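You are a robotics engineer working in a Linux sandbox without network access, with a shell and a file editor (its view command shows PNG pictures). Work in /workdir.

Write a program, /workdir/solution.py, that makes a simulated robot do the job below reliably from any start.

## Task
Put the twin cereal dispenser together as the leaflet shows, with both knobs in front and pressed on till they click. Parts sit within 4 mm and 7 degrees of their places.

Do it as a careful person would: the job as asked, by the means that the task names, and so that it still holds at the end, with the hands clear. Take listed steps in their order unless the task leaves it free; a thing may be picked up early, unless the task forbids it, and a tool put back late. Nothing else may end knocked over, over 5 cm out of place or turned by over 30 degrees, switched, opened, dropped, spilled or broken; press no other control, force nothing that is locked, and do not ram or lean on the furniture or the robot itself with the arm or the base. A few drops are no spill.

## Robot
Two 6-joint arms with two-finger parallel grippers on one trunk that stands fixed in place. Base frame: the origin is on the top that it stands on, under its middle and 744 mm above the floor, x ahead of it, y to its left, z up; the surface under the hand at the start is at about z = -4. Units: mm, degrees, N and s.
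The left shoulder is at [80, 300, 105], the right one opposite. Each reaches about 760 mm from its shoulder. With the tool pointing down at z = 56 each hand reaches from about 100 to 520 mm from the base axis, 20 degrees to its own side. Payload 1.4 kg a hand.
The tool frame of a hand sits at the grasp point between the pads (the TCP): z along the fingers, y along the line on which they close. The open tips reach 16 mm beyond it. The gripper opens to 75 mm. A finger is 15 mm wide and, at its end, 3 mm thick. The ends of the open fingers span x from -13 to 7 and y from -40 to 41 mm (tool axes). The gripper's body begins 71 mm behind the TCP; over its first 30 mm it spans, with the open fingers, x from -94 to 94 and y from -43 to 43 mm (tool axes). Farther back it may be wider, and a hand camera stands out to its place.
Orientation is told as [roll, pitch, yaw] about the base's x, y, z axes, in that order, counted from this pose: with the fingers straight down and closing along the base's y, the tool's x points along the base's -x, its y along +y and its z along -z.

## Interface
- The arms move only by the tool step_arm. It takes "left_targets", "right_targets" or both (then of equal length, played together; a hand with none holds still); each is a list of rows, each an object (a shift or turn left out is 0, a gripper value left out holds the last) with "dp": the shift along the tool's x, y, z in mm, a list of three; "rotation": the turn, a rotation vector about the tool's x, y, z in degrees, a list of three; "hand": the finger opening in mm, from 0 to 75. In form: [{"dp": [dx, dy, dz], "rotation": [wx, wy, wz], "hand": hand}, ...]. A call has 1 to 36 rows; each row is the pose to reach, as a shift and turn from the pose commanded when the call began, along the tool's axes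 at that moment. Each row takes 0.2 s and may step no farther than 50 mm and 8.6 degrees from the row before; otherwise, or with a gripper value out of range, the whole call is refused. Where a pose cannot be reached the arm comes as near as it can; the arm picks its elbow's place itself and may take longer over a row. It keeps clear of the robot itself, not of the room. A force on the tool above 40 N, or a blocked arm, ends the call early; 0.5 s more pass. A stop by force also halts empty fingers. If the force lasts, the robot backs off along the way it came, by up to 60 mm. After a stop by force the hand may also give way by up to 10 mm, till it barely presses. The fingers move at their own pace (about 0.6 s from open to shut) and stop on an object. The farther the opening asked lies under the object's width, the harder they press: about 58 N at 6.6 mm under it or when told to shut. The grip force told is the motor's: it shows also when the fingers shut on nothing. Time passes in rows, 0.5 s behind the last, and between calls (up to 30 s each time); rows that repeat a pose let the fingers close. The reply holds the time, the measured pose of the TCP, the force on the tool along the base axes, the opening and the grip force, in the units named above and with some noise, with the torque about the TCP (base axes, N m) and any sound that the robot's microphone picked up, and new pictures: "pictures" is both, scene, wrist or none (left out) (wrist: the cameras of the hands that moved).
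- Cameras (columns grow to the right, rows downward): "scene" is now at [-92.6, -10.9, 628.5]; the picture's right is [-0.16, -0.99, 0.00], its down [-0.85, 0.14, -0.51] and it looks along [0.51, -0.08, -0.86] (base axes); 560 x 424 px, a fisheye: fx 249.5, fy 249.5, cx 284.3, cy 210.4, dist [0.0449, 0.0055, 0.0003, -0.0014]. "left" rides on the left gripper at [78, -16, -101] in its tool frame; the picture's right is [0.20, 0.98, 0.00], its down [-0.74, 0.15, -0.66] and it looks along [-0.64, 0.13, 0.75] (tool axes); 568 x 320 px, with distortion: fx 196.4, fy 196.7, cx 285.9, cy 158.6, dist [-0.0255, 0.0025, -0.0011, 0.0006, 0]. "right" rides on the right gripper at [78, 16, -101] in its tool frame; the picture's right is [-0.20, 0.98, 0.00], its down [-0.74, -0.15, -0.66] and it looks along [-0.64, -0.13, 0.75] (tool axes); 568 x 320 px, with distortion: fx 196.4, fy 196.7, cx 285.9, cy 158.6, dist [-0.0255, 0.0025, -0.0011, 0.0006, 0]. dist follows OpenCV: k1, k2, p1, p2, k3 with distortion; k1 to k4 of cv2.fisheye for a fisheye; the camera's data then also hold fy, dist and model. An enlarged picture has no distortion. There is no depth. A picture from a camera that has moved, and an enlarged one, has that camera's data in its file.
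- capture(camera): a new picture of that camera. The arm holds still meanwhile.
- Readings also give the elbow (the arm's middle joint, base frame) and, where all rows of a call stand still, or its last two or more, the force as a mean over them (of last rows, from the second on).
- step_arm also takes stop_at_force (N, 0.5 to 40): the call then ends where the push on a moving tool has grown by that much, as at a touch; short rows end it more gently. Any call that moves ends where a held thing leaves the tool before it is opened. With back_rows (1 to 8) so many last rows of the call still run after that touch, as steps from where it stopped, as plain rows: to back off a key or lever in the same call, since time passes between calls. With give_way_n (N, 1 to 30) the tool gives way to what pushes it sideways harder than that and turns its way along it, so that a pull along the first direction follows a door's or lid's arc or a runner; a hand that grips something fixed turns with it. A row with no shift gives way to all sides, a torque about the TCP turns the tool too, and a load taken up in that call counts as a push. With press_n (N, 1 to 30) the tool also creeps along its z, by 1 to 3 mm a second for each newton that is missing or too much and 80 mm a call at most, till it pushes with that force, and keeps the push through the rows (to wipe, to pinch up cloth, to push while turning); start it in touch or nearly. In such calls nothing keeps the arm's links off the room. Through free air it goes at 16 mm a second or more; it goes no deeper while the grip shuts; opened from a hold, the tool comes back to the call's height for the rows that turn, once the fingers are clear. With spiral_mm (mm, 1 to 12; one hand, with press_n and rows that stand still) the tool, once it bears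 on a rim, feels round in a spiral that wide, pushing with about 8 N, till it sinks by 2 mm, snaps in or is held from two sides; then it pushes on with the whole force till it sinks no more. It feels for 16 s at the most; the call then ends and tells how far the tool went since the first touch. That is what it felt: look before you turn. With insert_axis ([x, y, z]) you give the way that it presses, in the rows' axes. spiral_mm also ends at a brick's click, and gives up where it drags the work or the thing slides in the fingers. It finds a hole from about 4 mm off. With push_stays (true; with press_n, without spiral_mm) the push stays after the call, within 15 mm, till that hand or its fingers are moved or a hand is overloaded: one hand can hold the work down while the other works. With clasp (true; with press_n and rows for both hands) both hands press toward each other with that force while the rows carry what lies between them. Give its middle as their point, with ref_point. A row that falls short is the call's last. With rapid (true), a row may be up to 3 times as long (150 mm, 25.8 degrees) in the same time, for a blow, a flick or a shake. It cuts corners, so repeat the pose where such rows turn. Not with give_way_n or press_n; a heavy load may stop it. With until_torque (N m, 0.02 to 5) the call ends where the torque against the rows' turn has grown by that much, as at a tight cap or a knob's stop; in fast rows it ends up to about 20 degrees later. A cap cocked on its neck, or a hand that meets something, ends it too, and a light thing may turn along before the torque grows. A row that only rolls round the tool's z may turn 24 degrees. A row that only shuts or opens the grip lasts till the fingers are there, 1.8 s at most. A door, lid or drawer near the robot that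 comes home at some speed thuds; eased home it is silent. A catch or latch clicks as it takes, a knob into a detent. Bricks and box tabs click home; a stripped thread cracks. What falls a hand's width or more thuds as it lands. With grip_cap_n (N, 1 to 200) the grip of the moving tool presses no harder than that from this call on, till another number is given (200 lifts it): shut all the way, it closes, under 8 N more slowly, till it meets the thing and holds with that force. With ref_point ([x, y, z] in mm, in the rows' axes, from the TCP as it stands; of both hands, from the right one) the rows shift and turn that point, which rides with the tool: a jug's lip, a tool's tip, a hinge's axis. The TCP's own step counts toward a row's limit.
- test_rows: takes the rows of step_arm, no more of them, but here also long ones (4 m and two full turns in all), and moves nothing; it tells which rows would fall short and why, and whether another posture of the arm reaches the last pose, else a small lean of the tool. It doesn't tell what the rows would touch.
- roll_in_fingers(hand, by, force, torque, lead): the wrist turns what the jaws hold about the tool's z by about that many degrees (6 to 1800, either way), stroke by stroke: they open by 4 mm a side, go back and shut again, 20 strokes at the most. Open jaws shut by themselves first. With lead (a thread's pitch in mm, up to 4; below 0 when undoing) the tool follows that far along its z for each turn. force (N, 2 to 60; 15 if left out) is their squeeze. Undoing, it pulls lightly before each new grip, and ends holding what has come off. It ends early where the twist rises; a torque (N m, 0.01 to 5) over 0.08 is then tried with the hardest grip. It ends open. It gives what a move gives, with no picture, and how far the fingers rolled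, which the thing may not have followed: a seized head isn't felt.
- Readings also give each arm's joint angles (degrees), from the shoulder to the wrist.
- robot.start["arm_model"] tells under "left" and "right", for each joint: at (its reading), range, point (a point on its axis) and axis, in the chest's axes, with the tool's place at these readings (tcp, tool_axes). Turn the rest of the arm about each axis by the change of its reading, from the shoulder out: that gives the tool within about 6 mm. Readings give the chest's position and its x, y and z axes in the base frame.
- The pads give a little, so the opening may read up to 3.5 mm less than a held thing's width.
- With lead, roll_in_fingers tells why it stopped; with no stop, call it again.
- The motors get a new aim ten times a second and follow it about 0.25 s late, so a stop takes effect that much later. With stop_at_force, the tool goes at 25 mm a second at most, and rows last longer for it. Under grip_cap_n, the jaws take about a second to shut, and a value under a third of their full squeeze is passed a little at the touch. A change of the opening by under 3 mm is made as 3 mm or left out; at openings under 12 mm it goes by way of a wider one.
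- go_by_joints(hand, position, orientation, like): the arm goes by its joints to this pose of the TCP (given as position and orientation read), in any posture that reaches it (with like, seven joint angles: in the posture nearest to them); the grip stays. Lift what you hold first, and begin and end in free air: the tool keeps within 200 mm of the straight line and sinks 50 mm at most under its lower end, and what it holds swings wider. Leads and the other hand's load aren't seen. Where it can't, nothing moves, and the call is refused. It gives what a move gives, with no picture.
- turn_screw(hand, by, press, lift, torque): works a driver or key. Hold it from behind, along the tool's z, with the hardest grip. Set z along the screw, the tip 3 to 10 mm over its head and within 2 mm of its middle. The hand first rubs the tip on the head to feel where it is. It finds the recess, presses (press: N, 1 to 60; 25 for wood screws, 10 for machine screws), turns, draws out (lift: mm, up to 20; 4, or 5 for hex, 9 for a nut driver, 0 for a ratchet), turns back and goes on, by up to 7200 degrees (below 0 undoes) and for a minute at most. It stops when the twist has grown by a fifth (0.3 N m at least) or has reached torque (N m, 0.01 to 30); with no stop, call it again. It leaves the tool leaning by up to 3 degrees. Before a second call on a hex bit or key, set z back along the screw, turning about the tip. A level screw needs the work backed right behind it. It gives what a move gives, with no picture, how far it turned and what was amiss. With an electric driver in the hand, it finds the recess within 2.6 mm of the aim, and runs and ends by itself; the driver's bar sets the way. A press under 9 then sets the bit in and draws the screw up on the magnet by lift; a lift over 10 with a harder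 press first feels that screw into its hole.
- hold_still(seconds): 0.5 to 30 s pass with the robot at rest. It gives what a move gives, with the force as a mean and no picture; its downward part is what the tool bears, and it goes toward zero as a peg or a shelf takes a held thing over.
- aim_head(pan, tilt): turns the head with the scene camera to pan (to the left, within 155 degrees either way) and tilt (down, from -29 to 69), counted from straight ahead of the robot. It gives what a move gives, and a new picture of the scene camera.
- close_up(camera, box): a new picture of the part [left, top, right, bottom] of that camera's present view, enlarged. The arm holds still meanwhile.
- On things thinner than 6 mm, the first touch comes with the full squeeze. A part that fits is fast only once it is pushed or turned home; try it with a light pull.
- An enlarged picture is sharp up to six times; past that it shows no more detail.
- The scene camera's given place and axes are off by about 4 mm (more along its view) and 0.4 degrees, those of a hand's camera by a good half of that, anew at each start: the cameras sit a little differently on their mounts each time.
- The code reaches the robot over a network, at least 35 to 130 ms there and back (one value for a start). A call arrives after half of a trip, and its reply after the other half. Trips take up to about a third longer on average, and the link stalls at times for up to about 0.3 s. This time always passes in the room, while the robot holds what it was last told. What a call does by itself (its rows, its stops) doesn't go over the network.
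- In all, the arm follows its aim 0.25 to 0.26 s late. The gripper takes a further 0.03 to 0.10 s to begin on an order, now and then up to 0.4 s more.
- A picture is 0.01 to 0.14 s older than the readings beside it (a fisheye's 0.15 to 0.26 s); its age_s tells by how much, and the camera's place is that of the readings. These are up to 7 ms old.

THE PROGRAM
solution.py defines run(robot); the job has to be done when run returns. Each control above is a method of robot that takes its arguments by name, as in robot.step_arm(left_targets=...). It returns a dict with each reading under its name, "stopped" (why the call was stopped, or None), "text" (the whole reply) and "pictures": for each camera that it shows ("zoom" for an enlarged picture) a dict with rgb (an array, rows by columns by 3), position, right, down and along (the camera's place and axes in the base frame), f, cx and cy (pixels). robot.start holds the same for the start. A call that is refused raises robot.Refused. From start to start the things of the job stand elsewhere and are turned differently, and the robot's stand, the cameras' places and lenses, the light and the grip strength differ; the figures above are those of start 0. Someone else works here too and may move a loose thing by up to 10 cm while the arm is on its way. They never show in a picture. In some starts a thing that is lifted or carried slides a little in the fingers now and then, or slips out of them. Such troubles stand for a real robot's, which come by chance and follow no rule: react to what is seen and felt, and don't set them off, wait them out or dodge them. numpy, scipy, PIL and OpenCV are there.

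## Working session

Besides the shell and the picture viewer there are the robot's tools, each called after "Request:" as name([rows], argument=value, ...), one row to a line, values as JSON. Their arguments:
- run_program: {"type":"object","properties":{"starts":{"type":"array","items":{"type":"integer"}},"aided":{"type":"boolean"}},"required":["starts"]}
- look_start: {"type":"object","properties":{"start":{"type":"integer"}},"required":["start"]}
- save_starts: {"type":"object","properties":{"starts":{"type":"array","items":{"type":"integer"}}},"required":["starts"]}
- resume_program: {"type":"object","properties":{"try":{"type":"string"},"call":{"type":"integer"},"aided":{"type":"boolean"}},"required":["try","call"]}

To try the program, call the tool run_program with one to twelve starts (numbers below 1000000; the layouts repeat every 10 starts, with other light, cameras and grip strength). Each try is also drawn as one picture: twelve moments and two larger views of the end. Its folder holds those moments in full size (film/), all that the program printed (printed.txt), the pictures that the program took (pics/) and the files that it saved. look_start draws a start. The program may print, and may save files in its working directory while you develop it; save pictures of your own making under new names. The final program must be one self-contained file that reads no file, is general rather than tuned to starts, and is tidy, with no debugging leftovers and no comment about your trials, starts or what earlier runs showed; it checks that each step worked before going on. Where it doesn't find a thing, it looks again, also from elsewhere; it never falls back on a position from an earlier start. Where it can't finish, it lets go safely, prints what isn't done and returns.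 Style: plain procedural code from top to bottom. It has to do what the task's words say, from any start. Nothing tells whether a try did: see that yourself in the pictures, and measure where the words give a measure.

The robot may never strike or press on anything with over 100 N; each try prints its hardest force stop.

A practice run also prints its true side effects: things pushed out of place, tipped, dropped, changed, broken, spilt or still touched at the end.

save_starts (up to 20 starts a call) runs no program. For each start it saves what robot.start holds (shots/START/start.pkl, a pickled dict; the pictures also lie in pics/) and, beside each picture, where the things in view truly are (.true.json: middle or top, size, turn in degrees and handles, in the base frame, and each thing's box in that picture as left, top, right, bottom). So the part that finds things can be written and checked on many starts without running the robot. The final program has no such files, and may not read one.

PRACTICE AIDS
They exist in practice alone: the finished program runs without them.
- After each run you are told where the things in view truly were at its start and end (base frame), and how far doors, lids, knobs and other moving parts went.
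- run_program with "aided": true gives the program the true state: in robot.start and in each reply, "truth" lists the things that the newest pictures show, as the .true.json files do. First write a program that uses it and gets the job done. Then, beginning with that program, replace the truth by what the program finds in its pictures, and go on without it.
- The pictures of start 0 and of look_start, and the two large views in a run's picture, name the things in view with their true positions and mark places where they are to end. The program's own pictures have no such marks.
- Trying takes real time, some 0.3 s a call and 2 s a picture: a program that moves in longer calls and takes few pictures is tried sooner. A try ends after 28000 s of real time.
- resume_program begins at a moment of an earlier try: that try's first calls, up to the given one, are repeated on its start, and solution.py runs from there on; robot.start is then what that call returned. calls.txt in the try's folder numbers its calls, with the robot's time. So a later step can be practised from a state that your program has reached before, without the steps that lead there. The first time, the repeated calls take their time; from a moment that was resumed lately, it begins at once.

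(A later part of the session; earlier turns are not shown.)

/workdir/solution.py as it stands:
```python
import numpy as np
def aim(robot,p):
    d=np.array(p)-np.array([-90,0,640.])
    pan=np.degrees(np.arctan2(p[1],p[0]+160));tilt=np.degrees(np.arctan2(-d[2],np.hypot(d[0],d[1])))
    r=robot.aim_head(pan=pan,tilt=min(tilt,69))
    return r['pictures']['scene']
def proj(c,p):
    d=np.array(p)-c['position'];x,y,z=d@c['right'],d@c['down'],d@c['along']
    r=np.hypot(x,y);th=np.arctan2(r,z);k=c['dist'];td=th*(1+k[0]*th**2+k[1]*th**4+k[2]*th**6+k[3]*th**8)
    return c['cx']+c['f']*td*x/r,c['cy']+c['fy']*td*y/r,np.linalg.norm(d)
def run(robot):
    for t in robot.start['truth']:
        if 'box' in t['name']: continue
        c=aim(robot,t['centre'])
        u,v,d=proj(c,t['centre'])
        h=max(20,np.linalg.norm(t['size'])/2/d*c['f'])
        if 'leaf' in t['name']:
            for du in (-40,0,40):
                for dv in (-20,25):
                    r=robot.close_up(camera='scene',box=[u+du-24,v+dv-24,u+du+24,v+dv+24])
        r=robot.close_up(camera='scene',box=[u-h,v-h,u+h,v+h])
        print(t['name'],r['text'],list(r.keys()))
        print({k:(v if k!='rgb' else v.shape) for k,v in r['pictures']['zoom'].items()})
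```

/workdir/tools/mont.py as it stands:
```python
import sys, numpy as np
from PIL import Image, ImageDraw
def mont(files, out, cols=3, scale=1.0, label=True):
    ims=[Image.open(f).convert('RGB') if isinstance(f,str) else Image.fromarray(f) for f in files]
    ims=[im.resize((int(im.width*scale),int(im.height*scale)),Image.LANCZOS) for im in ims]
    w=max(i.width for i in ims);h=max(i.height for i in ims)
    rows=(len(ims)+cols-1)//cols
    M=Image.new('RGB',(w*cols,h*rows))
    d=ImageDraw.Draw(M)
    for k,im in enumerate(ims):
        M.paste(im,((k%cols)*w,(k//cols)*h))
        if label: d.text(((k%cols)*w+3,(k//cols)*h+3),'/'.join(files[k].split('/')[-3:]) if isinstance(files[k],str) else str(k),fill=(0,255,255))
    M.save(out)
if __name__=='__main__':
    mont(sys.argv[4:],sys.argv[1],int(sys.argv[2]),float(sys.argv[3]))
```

View /workdir/v/a.png

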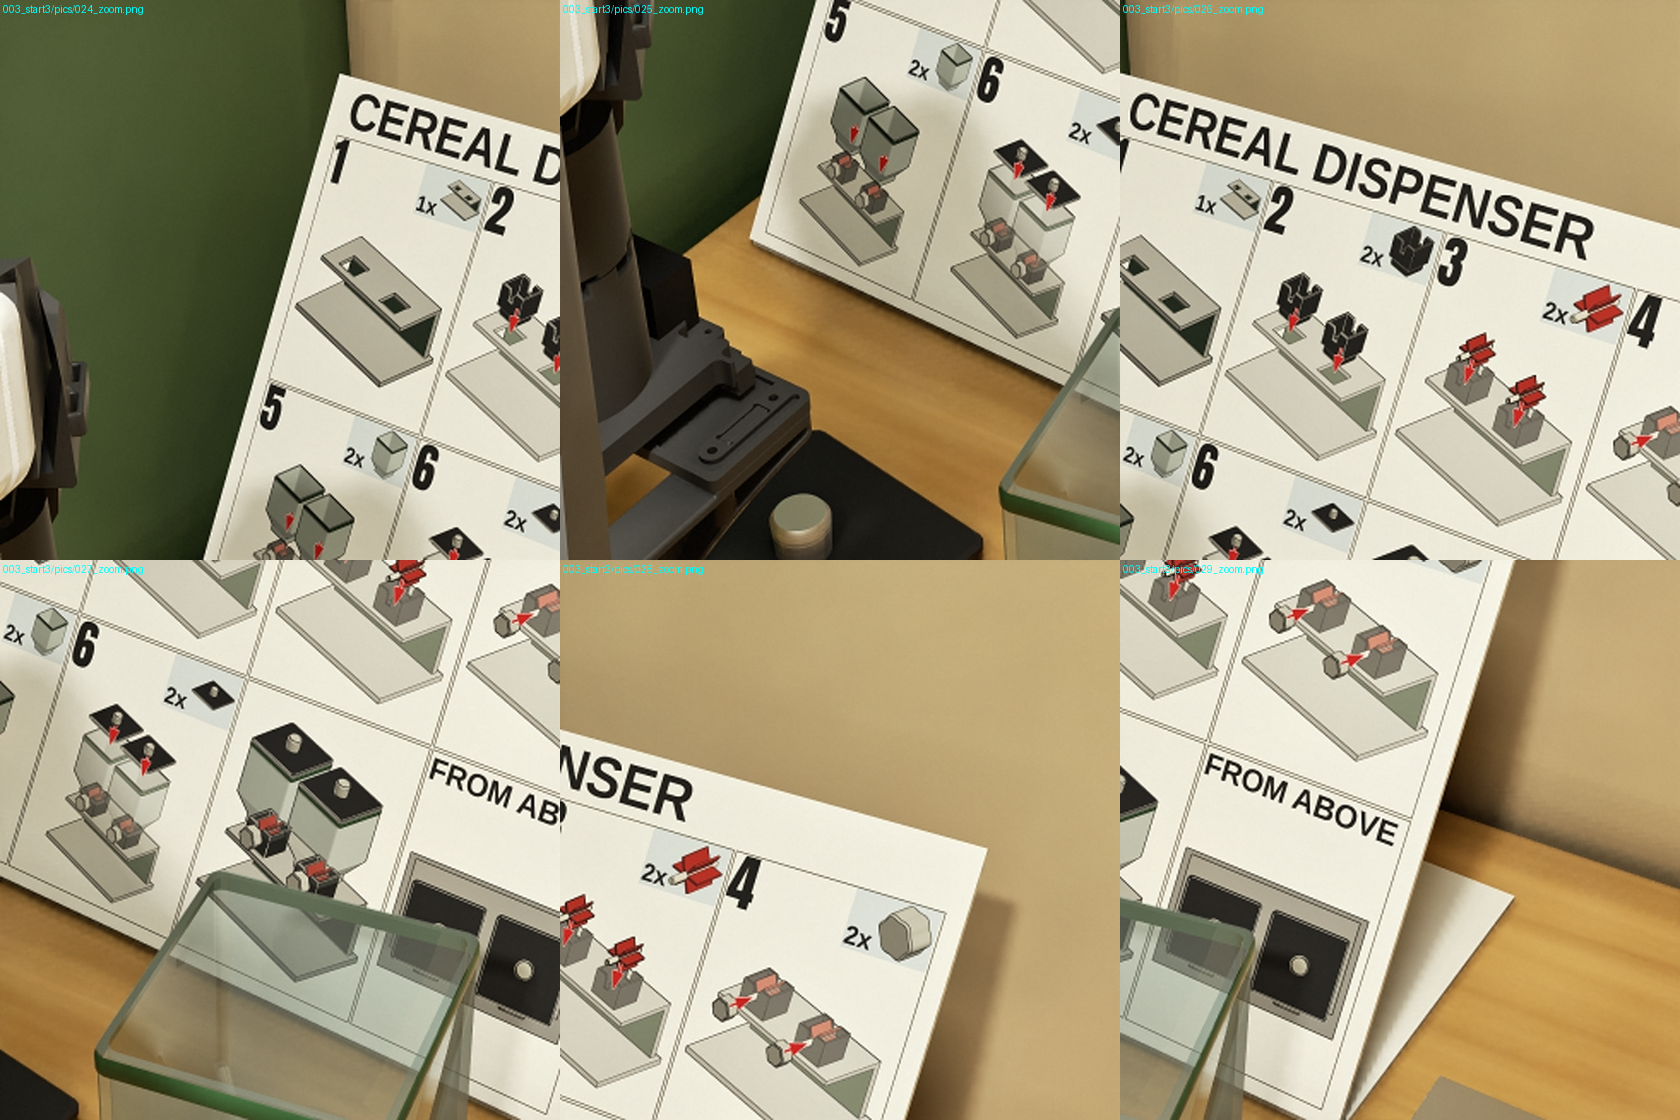

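View /workdir/v/b.png

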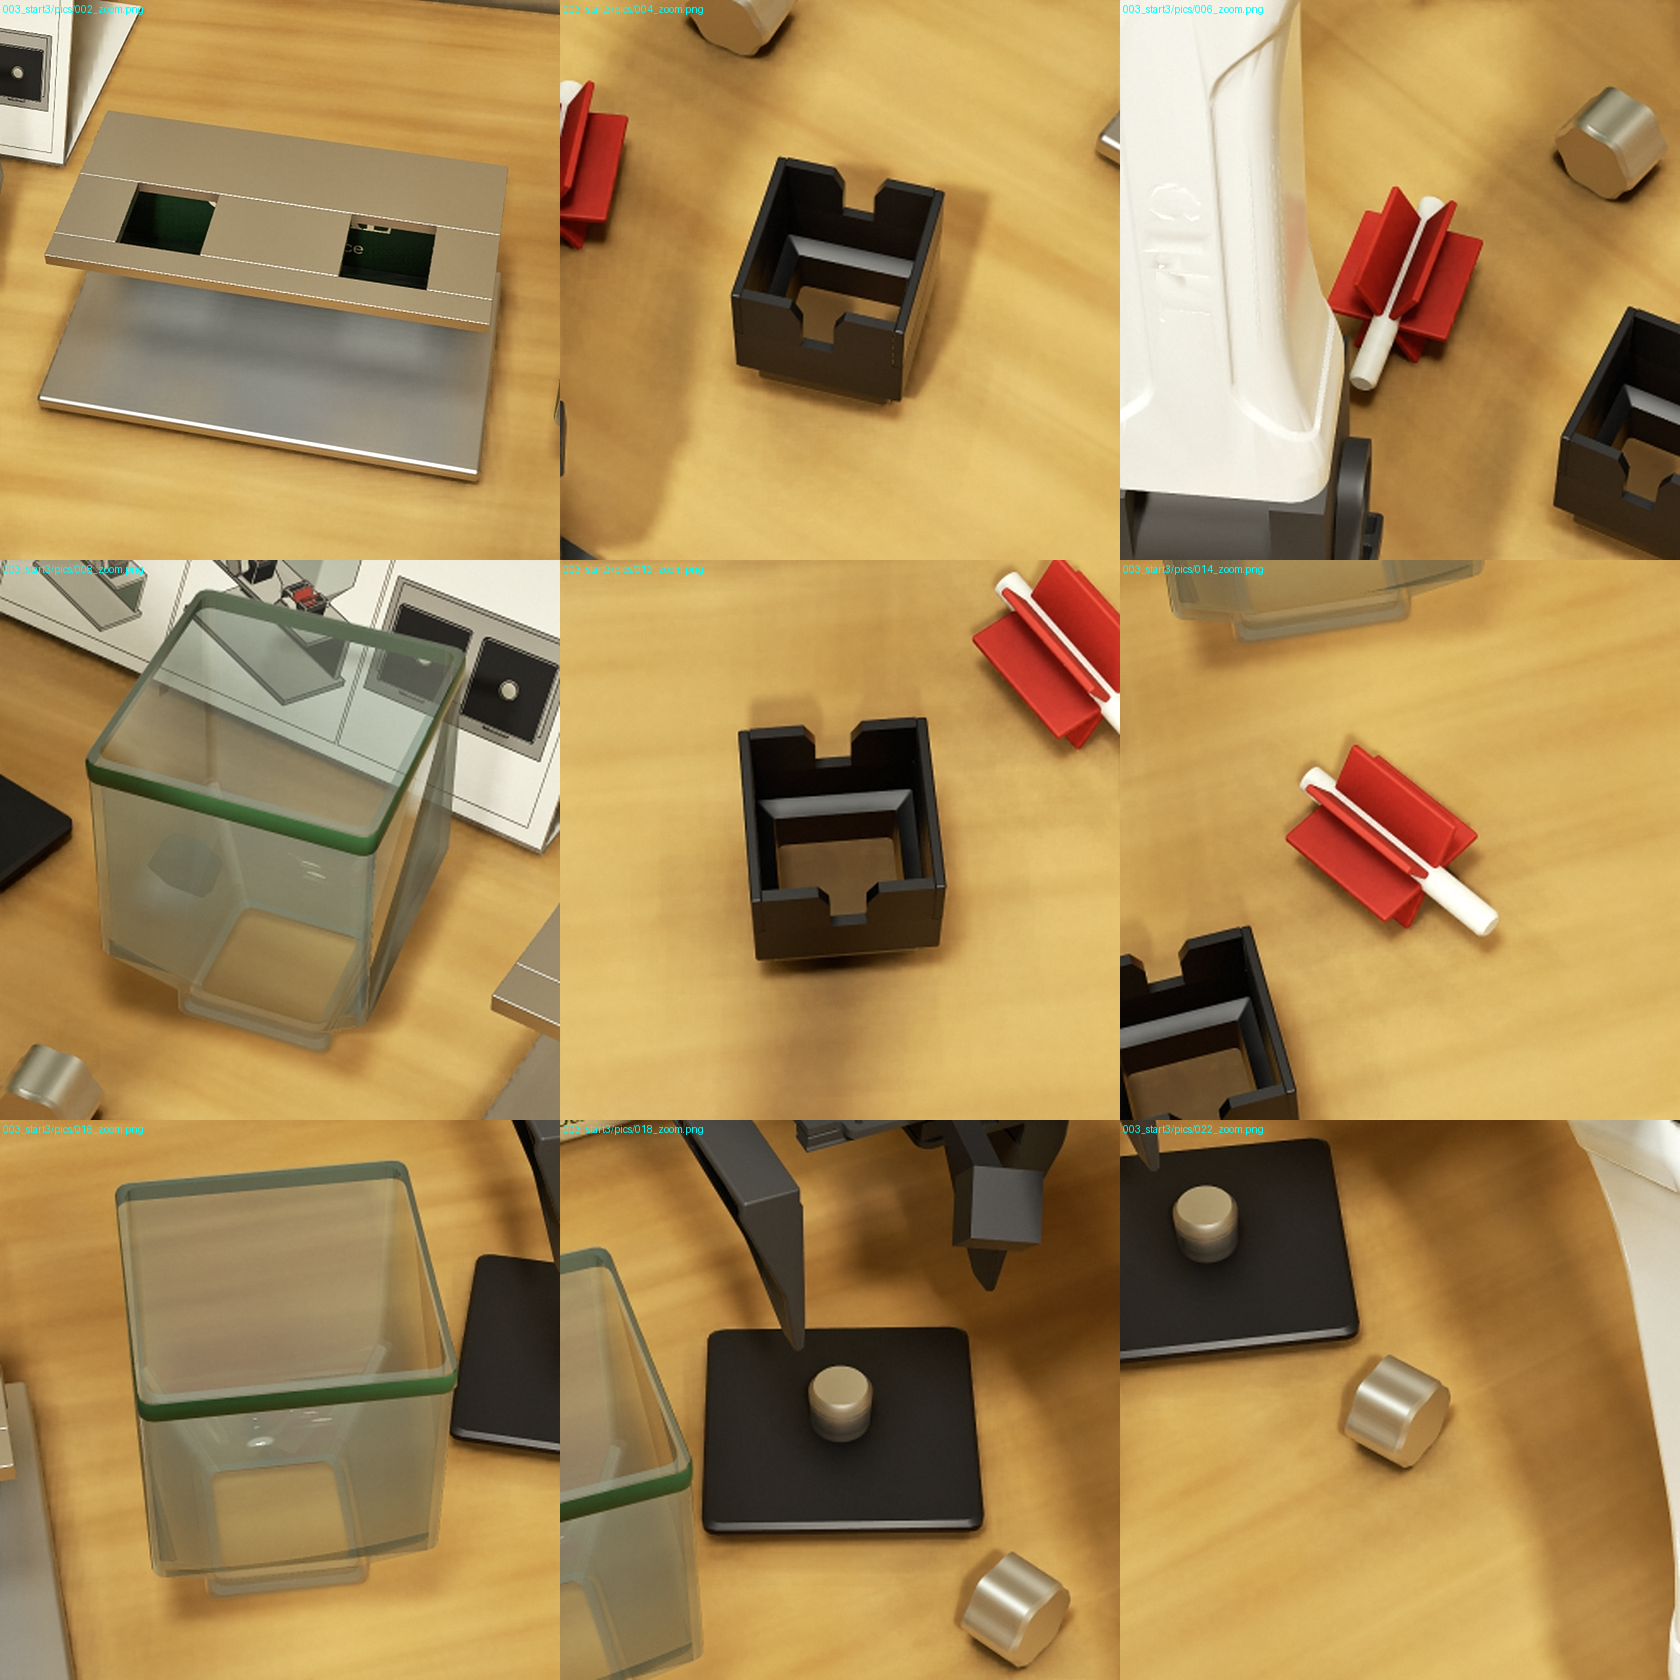

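```bash
cd /workdir && mkdir -p dev && cat > dev/kin0.py <<'EOF'
import numpy as np, cv2, pickle
from scipy.spatial.transform import Rotation
DOWN=np.diag([-1.,1.,-1.])
def rot(v): return cv2.Rodrigues(np.radians(np.asarray(v,float)))[0]
def rotvec(R): return Rotation.from_matrix(R).as_rotvec(degrees=True)
def pose(p=(0,0,0),R=np.eye(3)):
    T=np.eye(4);T[:3,:3]=R;T[:3,3]=p;return T
def inv(T): return pose(-T[:3,:3].T@T[:3,3],T[:3,:3].T)
def tool(p,yaw=0,lean=0,roll=0): return pose(p,rot([0,0,yaw])@rot([0,-lean,0])@rot([roll,0,0])@DOWN)
def read(r,h): return pose(r[h+'_position'],Rotation.from_euler('xyz',r[h+'_orientation'],degrees=True).as_matrix()@DOWN)
J=[0,1,3,4,5,6]
def arm_of(st,h):
    m=st['arm_model'][h];c=np.array(st['chest position'])
    return dict(at=np.array(m['at'])[J],range=np.array(m['range'])[J],point=np.array(m['point'])[J]+c,axis=np.array(m['axis'])[J],tcp=pose(np.array(m['tcp'])+c,Rotation.from_matrix(np.array(m['tool_axes']).T).as_matrix()))
def fk(a,q):
    T=np.eye(4);P=[];A=[]
    for p,ax,d in zip(a['point'],a['axis'],q-a['at']):
        P.append(T[:3,:3]@p+T[:3,3]);A.append(T[:3,:3]@ax)
        R=rot(ax*d);T=T@pose(p-R@p,R)
    return T@a['tcp'],np.array(P),np.array(A)
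def ik(a,G,q=None):
    q=a['at'].copy() if q is None else q.copy()
    for i in range(60):
        T,P,A=fk(a,q)
        e=np.r_[G[:3,3]-T[:3,3],3*rotvec(G[:3,:3]@T[:3,:3].T)]
        if np.linalg.norm(e)<.05:break
        Jm=np.c_[np.cross(A,T[:3,3]-P)*np.pi/180,3*A].T
        d=np.linalg.solve(Jm.T@Jm+.02*np.eye(6),Jm.T@e)
        q=np.clip(q+d*min(1,20/np.abs(d).max()),np.maximum(a['range'][:,0],[-999,-999,18,-999,-999,-999]),a['range'][:,1])
    return q,np.linalg.norm(e)
EOF
cat > /tmp/t.py <<'EOF'
exec(open('/workdir/dev/kin0.py').read())
st=pickle.load(open('/workdir/shots/0/start.pkl','rb'))
a=arm_of(st,'right')
for z in (20,100,160,200,290,320,345):
    s=f'z={z}: '
    for lean in (-20,0,10,20,30,40,45,50,55,60,70):
        ok=[r for r in range(0,760,10) if ik(a,tool([60+r,-300,z],0,lean))[1]<.5]
        s+=f' {lean}:{(min(ok),max(ok)) if ok else None}'
    print(s)
EOF
python3 /tmp/t.py
```

```text
z=20:  -20:(0, 350) 0:(0, 460) 10:(0, 500) 20:(20, 550) 30:(60, 590) 40:(100, 640) 45:(130, 660) 50:(150, 680) 55:(170, 700) 60:(250, 710) 70:(310, 740)
z=100:  -20:(40, 250) 0:(40, 410) 10:(40, 470) 20:(40, 510) 30:(40, 560) 40:(40, 610) 45:(70, 630) 50:(100, 650) 55:(130, 670) 60:(150, 690) 70:(200, 730)
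z=160:  -20:None 0:(130, 320) 10:(90, 410) 20:(70, 480) 30:(60, 530) 40:(50, 580) 45:(40, 600) 50:(40, 630) 55:(60, 650) 60:(90, 670) 70:(160, 710)
z=200:  -20:None 0:None 10:(160, 350) 20:(110, 440) 30:(80, 500) 40:(60, 550) 45:(50, 580) 50:(40, 600) 55:(30, 630) 60:(30, 650) 70:(110, 690)
z=290:  -20:None 0:None 10:None 20:None 30:(200, 380) 40:(130, 470) 45:(100, 500) 50:(80, 530) 55:(60, 560) 60:(50, 590) 70:(10, 640)
z=320:  -20:None 0:None 10:None 20:None 30:None 40:(170, 420) 45:(140, 460) 50:(110, 490) 55:(80, 530) 60:(60, 560) 70:(20, 620)
z=345:  -20:None 0:None 10:None 20:None 30:None 40:(230, 360) 45:(170, 420) 50:(130, 460) 55:(100, 500) 60:(80, 530) 70:(30, 590)
```

```bash
cd /workdir && cat > dev/exp1.py <<'EOF'
LOG=[]
S={}
def call(robot,name,**k):
    r=getattr(robot,name)(**k)
    if 'left_position' in r: S['r']=r
    LOG.append((name,k,r,{h:S[h].copy() for h in ('left','right') if h in S}))
    return r
def rows(A,B,hand=None,v=30,w=6):
    D=inv(A)@B;rv=rotvec(D[:3,:3])
    n=int(max(1,np.ceil(np.linalg.norm(D[:3,3])/v),np.ceil(np.linalg.norm(rv)/w)))
    return [dict(dp=list(D[:3,3]*i/n),rotation=list(rv*i/n),**({} if hand is None else dict(hand=hand))) for i in range(1,n+1)]
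def go(robot,h,G,hand=None,**k):
    R=rows(S[h],G,hand);S[h]=G
    r=call(robot,'step_arm',**{h+'_targets':R},**k)
    T=read(r,h)
    print(h,G[:3,3].round(1),'err',(T[:3,3]-G[:3,3]).round(1),rotvec(T[:3,:3]@G[:3,:3].T).round(2),r[h+'_wrist_force'],r['stopped'])
    return r
def proj(c,p):
    d=np.array(p)-c['position'];x,y,z=d@c['right'],d@c['down'],d@c['along']
    if c.get('model')!='fisheye': return c['cx']+c['f']*x/z,c['cy']+c['f']*y/z,z
    r=np.hypot(x,y);th=np.arctan2(r,z);k=c['dist'];td=th*(1+k[0]*th**2+k[1]*th**4+k[2]*th**6+k[3]*th**8)
    return c['cx']+c['f']*td*x/r,c['cy']+c['fy']*td*y/r,np.linalg.norm(d)
def zoom(robot,cam,c,p,rad):
    u,v,d=proj(c,p);h=rad/d*c['f'];H,W=c['rgb'].shape[:2]
    r=call(robot,'close_up',camera=cam,box=[max(0,u-h),max(0,v-h),min(W,u+h),min(H,v+h)])
    print('zoom',len(LOG),r['text'],r['pictures']['zoom']['rgb'].shape)
def run(robot):
    S['r']=robot.start
    for h in ('left','right'): S[h]=read(robot.start,h)
    LOG.append(('start',{},robot.start,{}))
    try:
        for h in ('left','right'):
            go(robot,h,pose([0,0,30])@S[h])
        h='right'
        G=tool([330,-330,230],0,30)
        r=call(robot,'go_by_joints',hand=h,position=list(G[:3,3]),orientation=[0,-30,0]);S[h]=G
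        print(r['text'])
        sc=call(robot,'aim_head',pan=5,tilt=50)['pictures']['scene']
        zoom(robot,'scene',sc,[412,86,50],180)
        for p,yaw,lean,tg,rad in [([250,-200,150],30,10,[319,-311,11],30),([350,-330,110],110,0,[319,-311,11],30),([319,-311,70],20,0,[319,-311,11],30),([247,-131,90],30,0,[247,-131,15],55),([235,-115,70],120,0,[247,-131,15],55),([185,-42,120],90,0,[185,-42,25],55),([185,-42,120],0,20,[185,-42,25],55),([200,80,160],90,30,[185,-42,25],55),([300,30,200],0,40,[390,30,100],70),([390,30,190],0,35,[390,30,100],70),([390,30,190],45,35,[390,30,100],70),([390,30,190],90,35,[390,30,100],70),([390,30,320],45,55,[390,30,100],170),([390,-141,240],20,30,[390,-141,70],100),([380,-250,240],0,30,[440,-295,10],100)]:
            r=go(robot,h,tool(p,yaw,lean),pictures='wrist')
            zoom(robot,h,r['pictures'][h],tg,rad*1.2)
        r=call(robot,'close_up',camera=h,box=[0,0,568,320]);print(r['text'],r['pictures']['zoom']['rgb'].shape)
        G=tool([390,30,200],0,35)
        go(robot,h,tool([390,-100,240],0,35))
        go(robot,h,G)
        for ax in range(3):
            for d in [1,2,3,4,6,8,7,6,5,4,3,2,0,-2,-4,0]:
                go(robot,h,pose(np.eye(3)[ax]*d)@G)
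        for g in (58,40,25,10,0):
            r=go(robot,h,G,g,pictures='wrist')
        print(r['text'])
    finally:
        pickle.dump(LOG,open('log.pkl','wb'))
EOF
cat dev/kin0.py dev/exp1.py > solution.py
```

```text
(no output)
```

Request:
run_program(starts=[3], aided=true)

```text
start 3: the program crashed; ended at 28 s after 21 calls; force stops 0; side effects: none; picture: runs/004_start3/film.png
truly, at the start (base frame, mm): dispenser stand middle [412.0, 86.0, 51.0], turned -93.0 degrees; dispenser chute middle [219.0, 258.0, 25.0], turned -70.0 degrees; paddle wheel middle [206.0, 374.0, 15.0], turned -62.0 degrees; cereal hopper middle [428.0, 330.0, 69.0], turned -82.0 degrees; hopper lid middle [411.0, 514.0, 11.0], turned -100.0 degrees; dispenser chute middle [185.0, -42.0, 25.0], turned -92.0 degrees; paddle wheel middle [247.0, -131.0, 15.0], turned -61.0 degrees; cereal hopper middle [390.0, -141.0, 69.0], turned -97.0 degrees; hopper lid middle [440.0, -295.0, 11.0], turned -115.0 degrees; dispenser knob middle [315.0, 370.0, 11.0], turned -84.0 degrees; dispenser knob middle [319.0, -311.0, 11.0], turned -67.0 degrees; oatmeal box middle [704.0, -270.0, 79.0], turned -91.0 degrees; oatmeal box middle [702.0, -420.0, 79.0], turned -91.0 degrees; cereal dispenser leaflet middle [657.0, 467.0, 127.0], turned -94.0 degrees
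truly, at the end (base frame, mm): dispenser stand middle [414.0, 94.0, 51.0], turned -94.0 degrees; dispenser chute middle [219.0, 258.0, 25.0], turned -70.0 degrees; paddle wheel middle [206.0, 374.0, 15.0], turned -62.0 degrees; cereal hopper middle [428.0, 330.0, 69.0], turned -82.0 degrees; hopper lid middle [411.0, 514.0, 11.0], turned -100.0 degrees; dispenser chute middle [167.0, -38.0, 25.0], turned -67.0 degrees; paddle wheel middle [234.0, -127.0, 15.0], turned -15.0 degrees; cereal hopper middle [241.0, 45.0, 49.0], turned -155.0 degrees; hopper lid middle [440.0, -295.0, 11.0], turned -115.0 degrees; dispenser knob middle [315.0, 370.0, 11.0], turned -84.0 degrees; dispenser knob middle [319.0, -311.0, 11.0], turned -67.0 degrees; cereal dispenser leaflet middle [657.0, 467.0, 127.0], turned -94.0 degrees
n: [330.8, -329.4, 230.6]
right_orientation: [-0.3, -29.4, 0.0]
right_wrist_force: [0.4, 0.1, 0.7]
right_wrist_torque: [-0.02, -0.04, -0.02]
right_finger_gap: 75.0
right_grip_force: 0.1
right_joint angles: [-7.1, -12.9, 0.0, 93.5, 70.1, 86.8, -6.3]
right_elbow: [21.1, -295.1, 361.9]
chest position: [-0.1, 0.0, 104.8]
chest axes: [[1.0, -0.0001, 0.0], [0.0001, 1.0, 0.0], [0.0, 0.0, 1.0]]
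head pan, tilt: [19.7, 45.2]
zoom 6 4.64 times; it has an f, cx and cy of its own (560, 560, 3)
right [ 250. -200.  150.] err [ 3.5 -1.8  3.6] [ 0.73 -1.08 -0.08] [-0.4, 0.0, 0.7] None
zoom 8 5.14 times; it has an f, cx and cy of its own (319, 568, 3)
right [ 350. -330.  110.] err [-4.5  2.  -1. ] [ 0.37  0.45 -0.2 ] [-1.9, 0.9, -0.4] None
zoom 10 4.82 times; it has an f, cx and cy of its own (319, 568, 3)
right [ 319. -311.   70.] err [1.  0.7 2.9] [ 0.14 -0.37  0.9 ] [-0.1, 0.7, 1.4] None
zoom 12 3.90 times; it has an f, cx and cy of its own (319, 568, 3)
right [ 247. -131.   90.] err [-43.4 -46.6  13.8] [-10.06   9.18   0.86] [-11.4, -10.0, 4.2] None
zoom 14 2.80 times; it has an f, cx and cy of its own (319, 568, 3)
right [ 235. -115.   70.] err [ 0.9 -0.7 -0.2] [-0.55  0.15 -0.7 ] [0.9, 0.9, -0.2] None
zoom 16 1.91 times; it has an f, cx and cy of its own (319, 568, 3)
right [185. -42. 120.] err [ 2.7 -1.6 -0.3] [ 0.3 -0.2 -0. ] [1.3, 0.4, -0.3] None
zoom 18 2.43 times; it has an f, cx and cy of its own (319, 568, 3)
right [185. -42. 120.] err [ 1.2  3.5 -1.2] [0.66 0.1  0.14] [0.5, -0.2, 0.0] None
zoom 20 2.30 times; it has an f, cx and cy of its own (319, 568, 3)
right [200.  80. 160.] err [-1.5 -0.7  0.4] [ 0.2  -0.43 -0.35] [-1.1, -1.2, -1.8] None
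Traceback (most recent call last):
  File "solution.py", line 72, in run
    zoom(robot,h,r['pictures'][h],tg,rad*1.2)
    ~~~~^^^^^^^^^^^^^^^^^^^^^^^^^^^^^^^^^^^^^
  File "solution.py", line 55, in zoom
    r=call(robot,'close_up',camera=cam,box=[max(0,u-h),max(0,v-h),min(W,u+h),min(H,v+h)])
  File "solution.py", line 34, in call
    r=getattr(robot,name)(**k)
Refused: -205.17808076279272 is not a number from 0 to 320
```

```bash
cd /workdir && python3 tools/mont.py v/a.png 3 1 runs/004_start3/pics/0{08,10,12,14,16,18,20}_zoom.png runs/004_start3/pics/0{09,11,13,19,21}_right.png; ls runs/004_start3/film; python3 tools/mont.py v/b.png 2 1.4 runs/004_start3/film/0[4-7]*
```

```text
00_0s.png
01_4s.png
02_4s.png
03_9s.png
04_9s.png
05_15s.png
06_15s.png
07_20s.png
08_20s.png
09_28s.png
10_28s.png
11_28s.pngTraceback (most recent call last):
  File "/workdir/tools/mont.py", line 15, in <module>
    mont(sys.argv[4:],sys.argv[1],int(sys.argv[2]),float(sys.argv[3]))
    ~~~~^^^^^^^^^^^^^^^^^^^^^^^^^^^^^^^^^^^^^^^^^^^^^^^^^^^^^^^^^^^^^^
  File "/workdir/tools/mont.py", line 4, in mont
    ims=[Image.open(f).convert('RGB') if isinstance(f,str) else Image.fromarray(f) for f in files]
         ~~~~~~~~~~^^^
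    fp = builtins.open(filename, "rb")
FileNotFoundError: [Errno 2] No such file or directory: 'runs/004_start3/pics/008_zoom.png'
```

View /workdir/v/a.png

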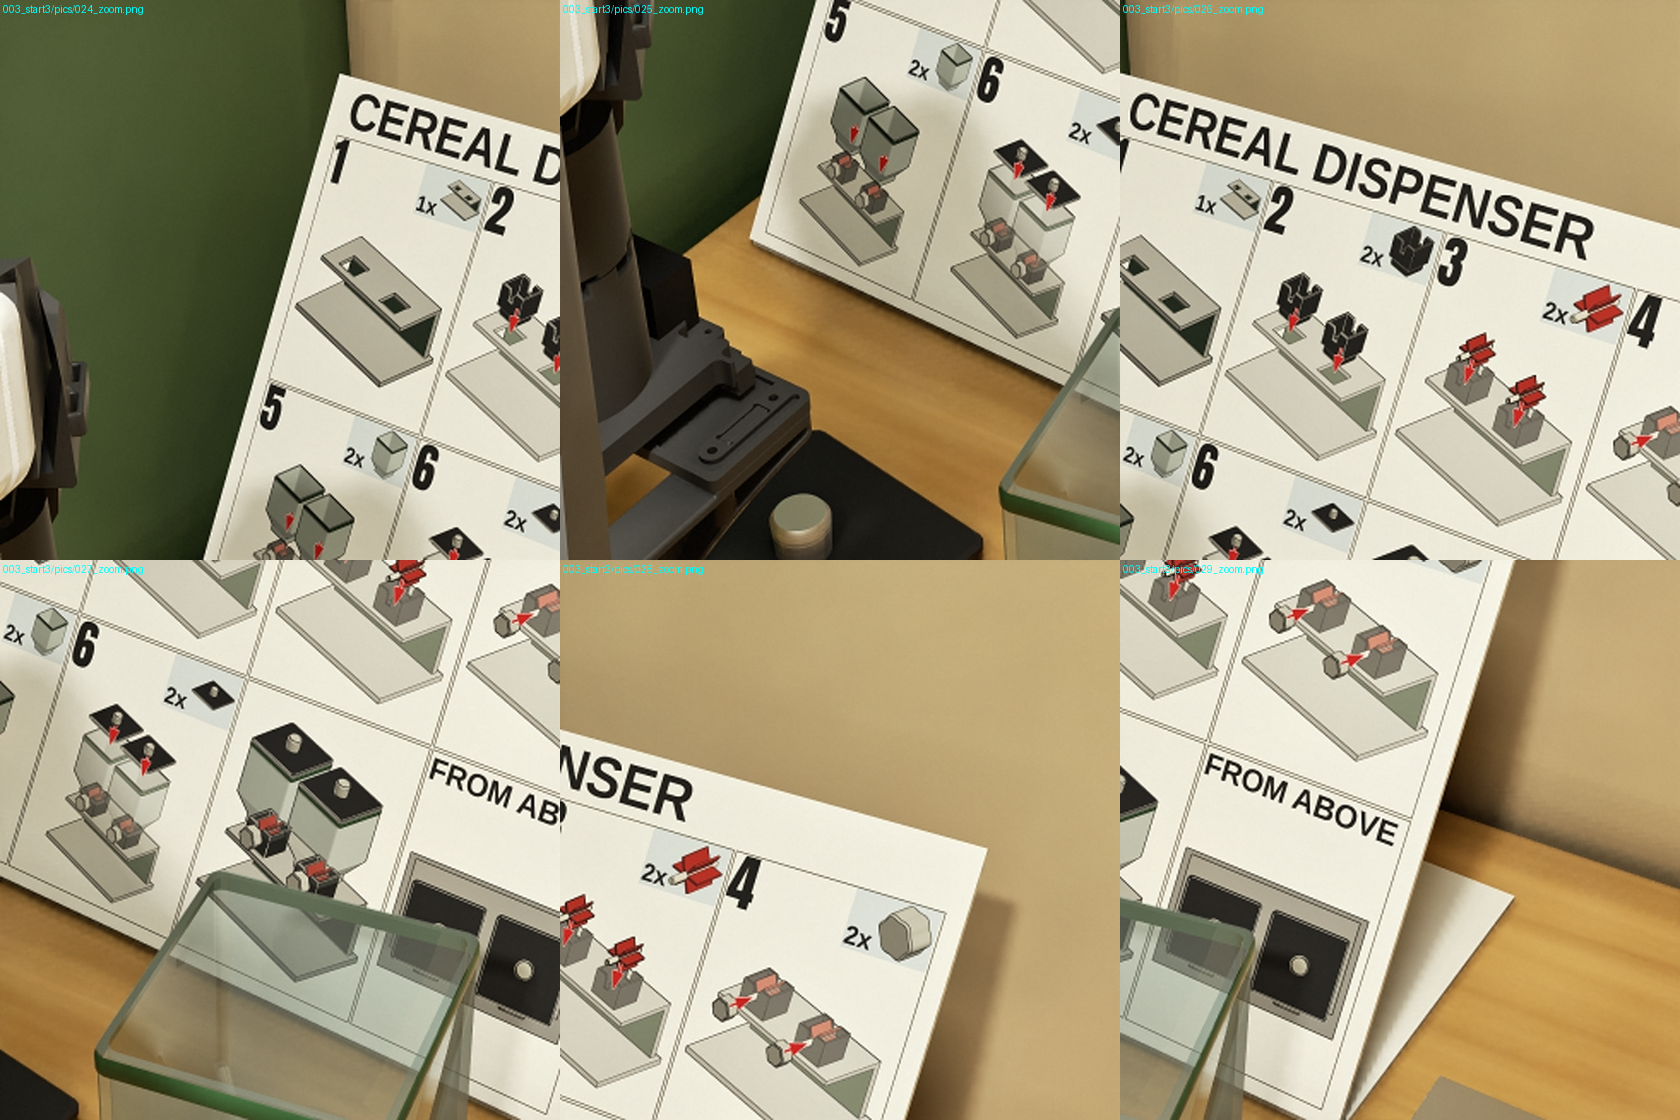

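View /workdir/v/b.png

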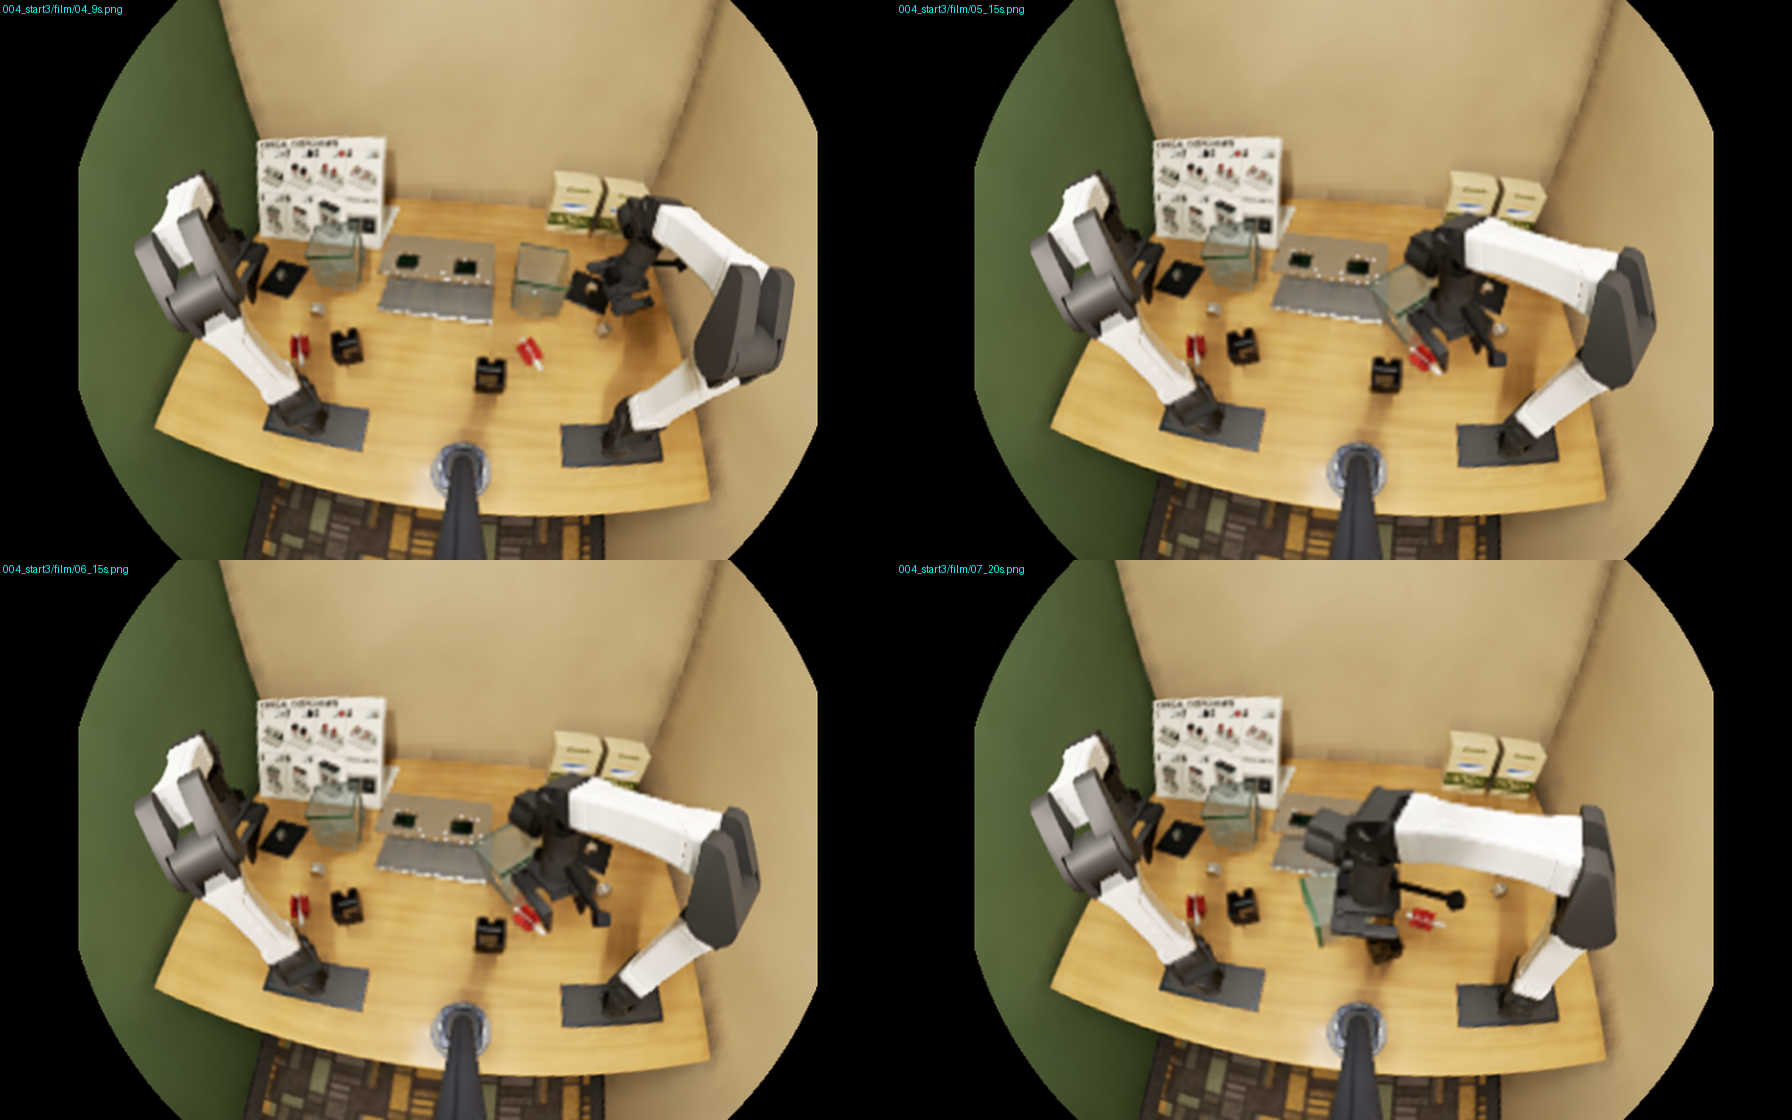

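```bash
cd /workdir && ls runs/004_start3/pics | grep png | tr '\n' ' '; python3 tools/mont.py v/a.png 3 1 runs/004_start3/pics/0{04,06,08,10,12,14,16}_zoom.png runs/004_start3/pics/0{05,07,09,15,17}_right.png
```

```text
000_left.png 000_right.png 000_scene.png 004_scene.png 005_zoom.png 006_right.png 007_zoom.png 008_right.png 010_zoom.png 011_right.png 012_zoom.png 013_right.png 015_zoom.png 016_right.png 017_zoom.png 018_right.png 020_zoom.png 021_right.png 022_zoom.png 023_right.png Traceback (most recent call last):
  File "/workdir/tools/mont.py", line 15, in <module>
    mont(sys.argv[4:],sys.argv[1],int(sys.argv[2]),float(sys.argv[3]))
    ~~~~^^^^^^^^^^^^^^^^^^^^^^^^^^^^^^^^^^^^^^^^^^^^^^^^^^^^^^^^^^^^^^
  File "/workdir/tools/mont.py", line 4, in mont
    ims=[Image.open(f).convert('RGB') if isinstance(f,str) else Image.fromarray(f) for f in files]
         ~~~~~~~~~~^^^
    fp = builtins.open(filename, "rb")
FileNotFoundError: [Errno 2] No such file or directory: 'runs/004_start3/pics/004_zoom.png'
```

View /workdir/v/a.png

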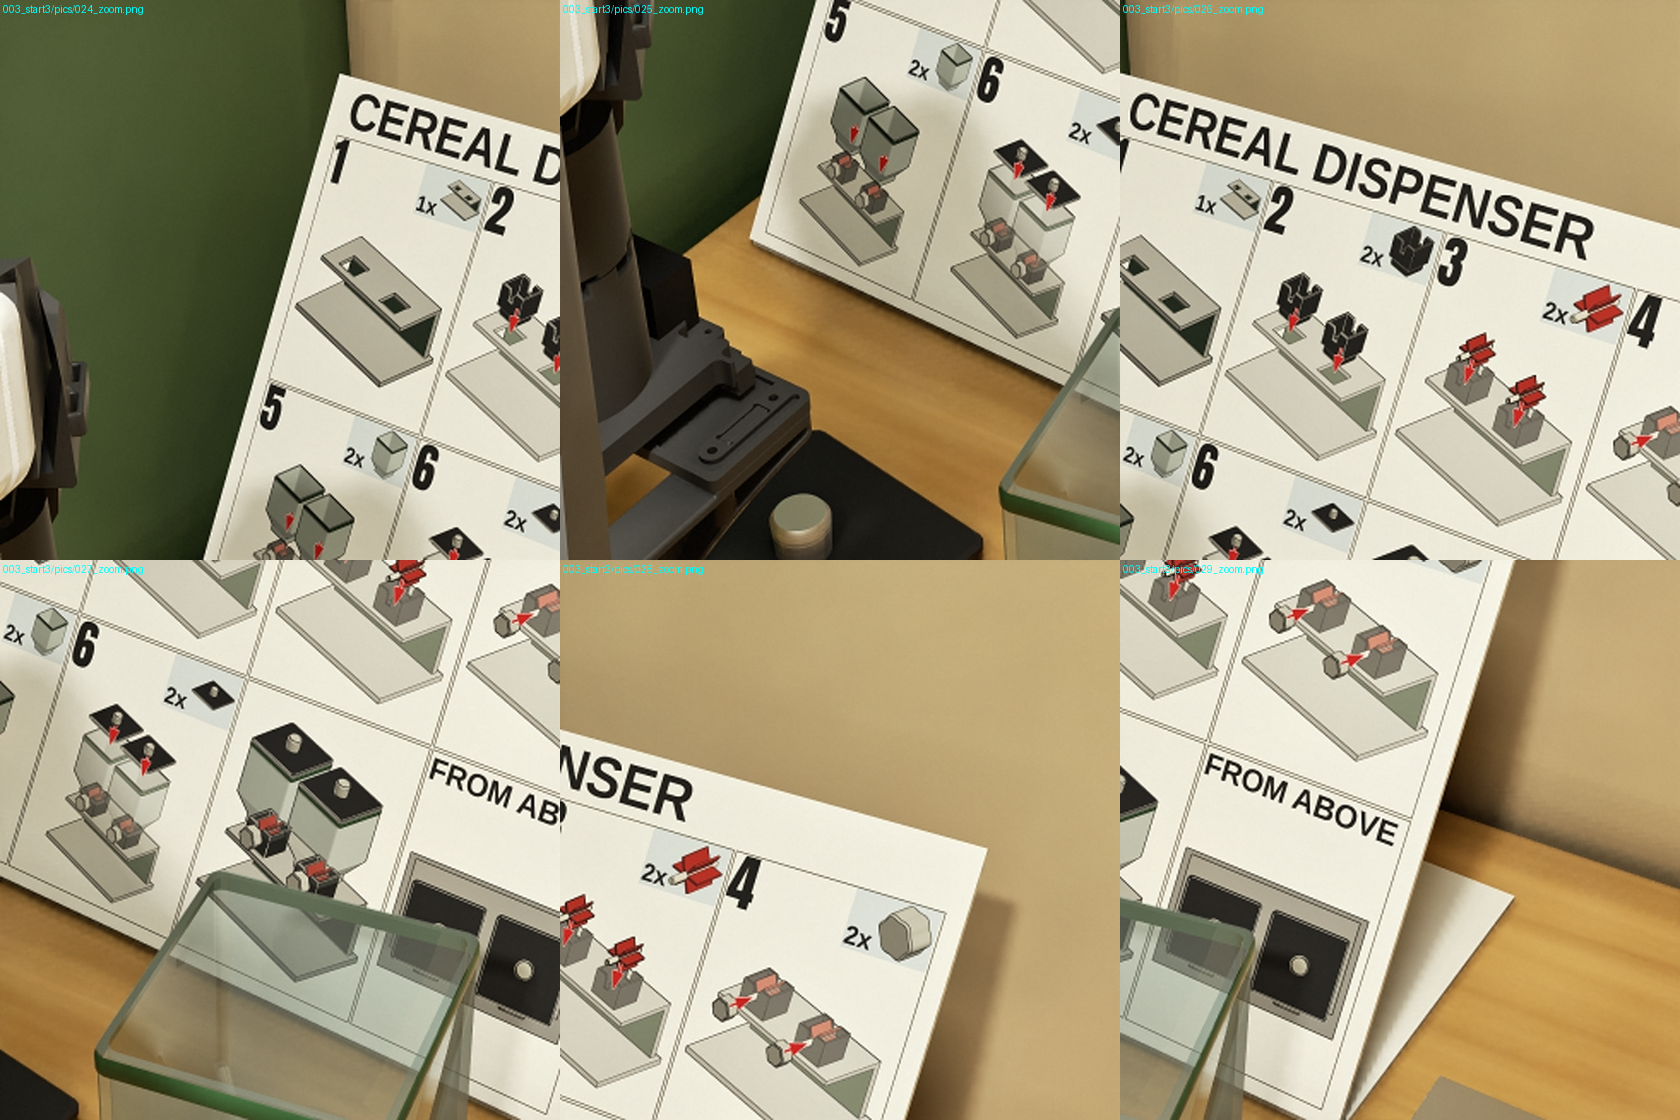

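```bash
cd /workdir && rm v/a.png; python3 tools/mont.py v/a.png 3 1 runs/004_start3/pics/0{07,10,12,17,20,22}_zoom.png runs/004_start3/pics/0{11,16,21}_right.png
```

```text
(no output)
```

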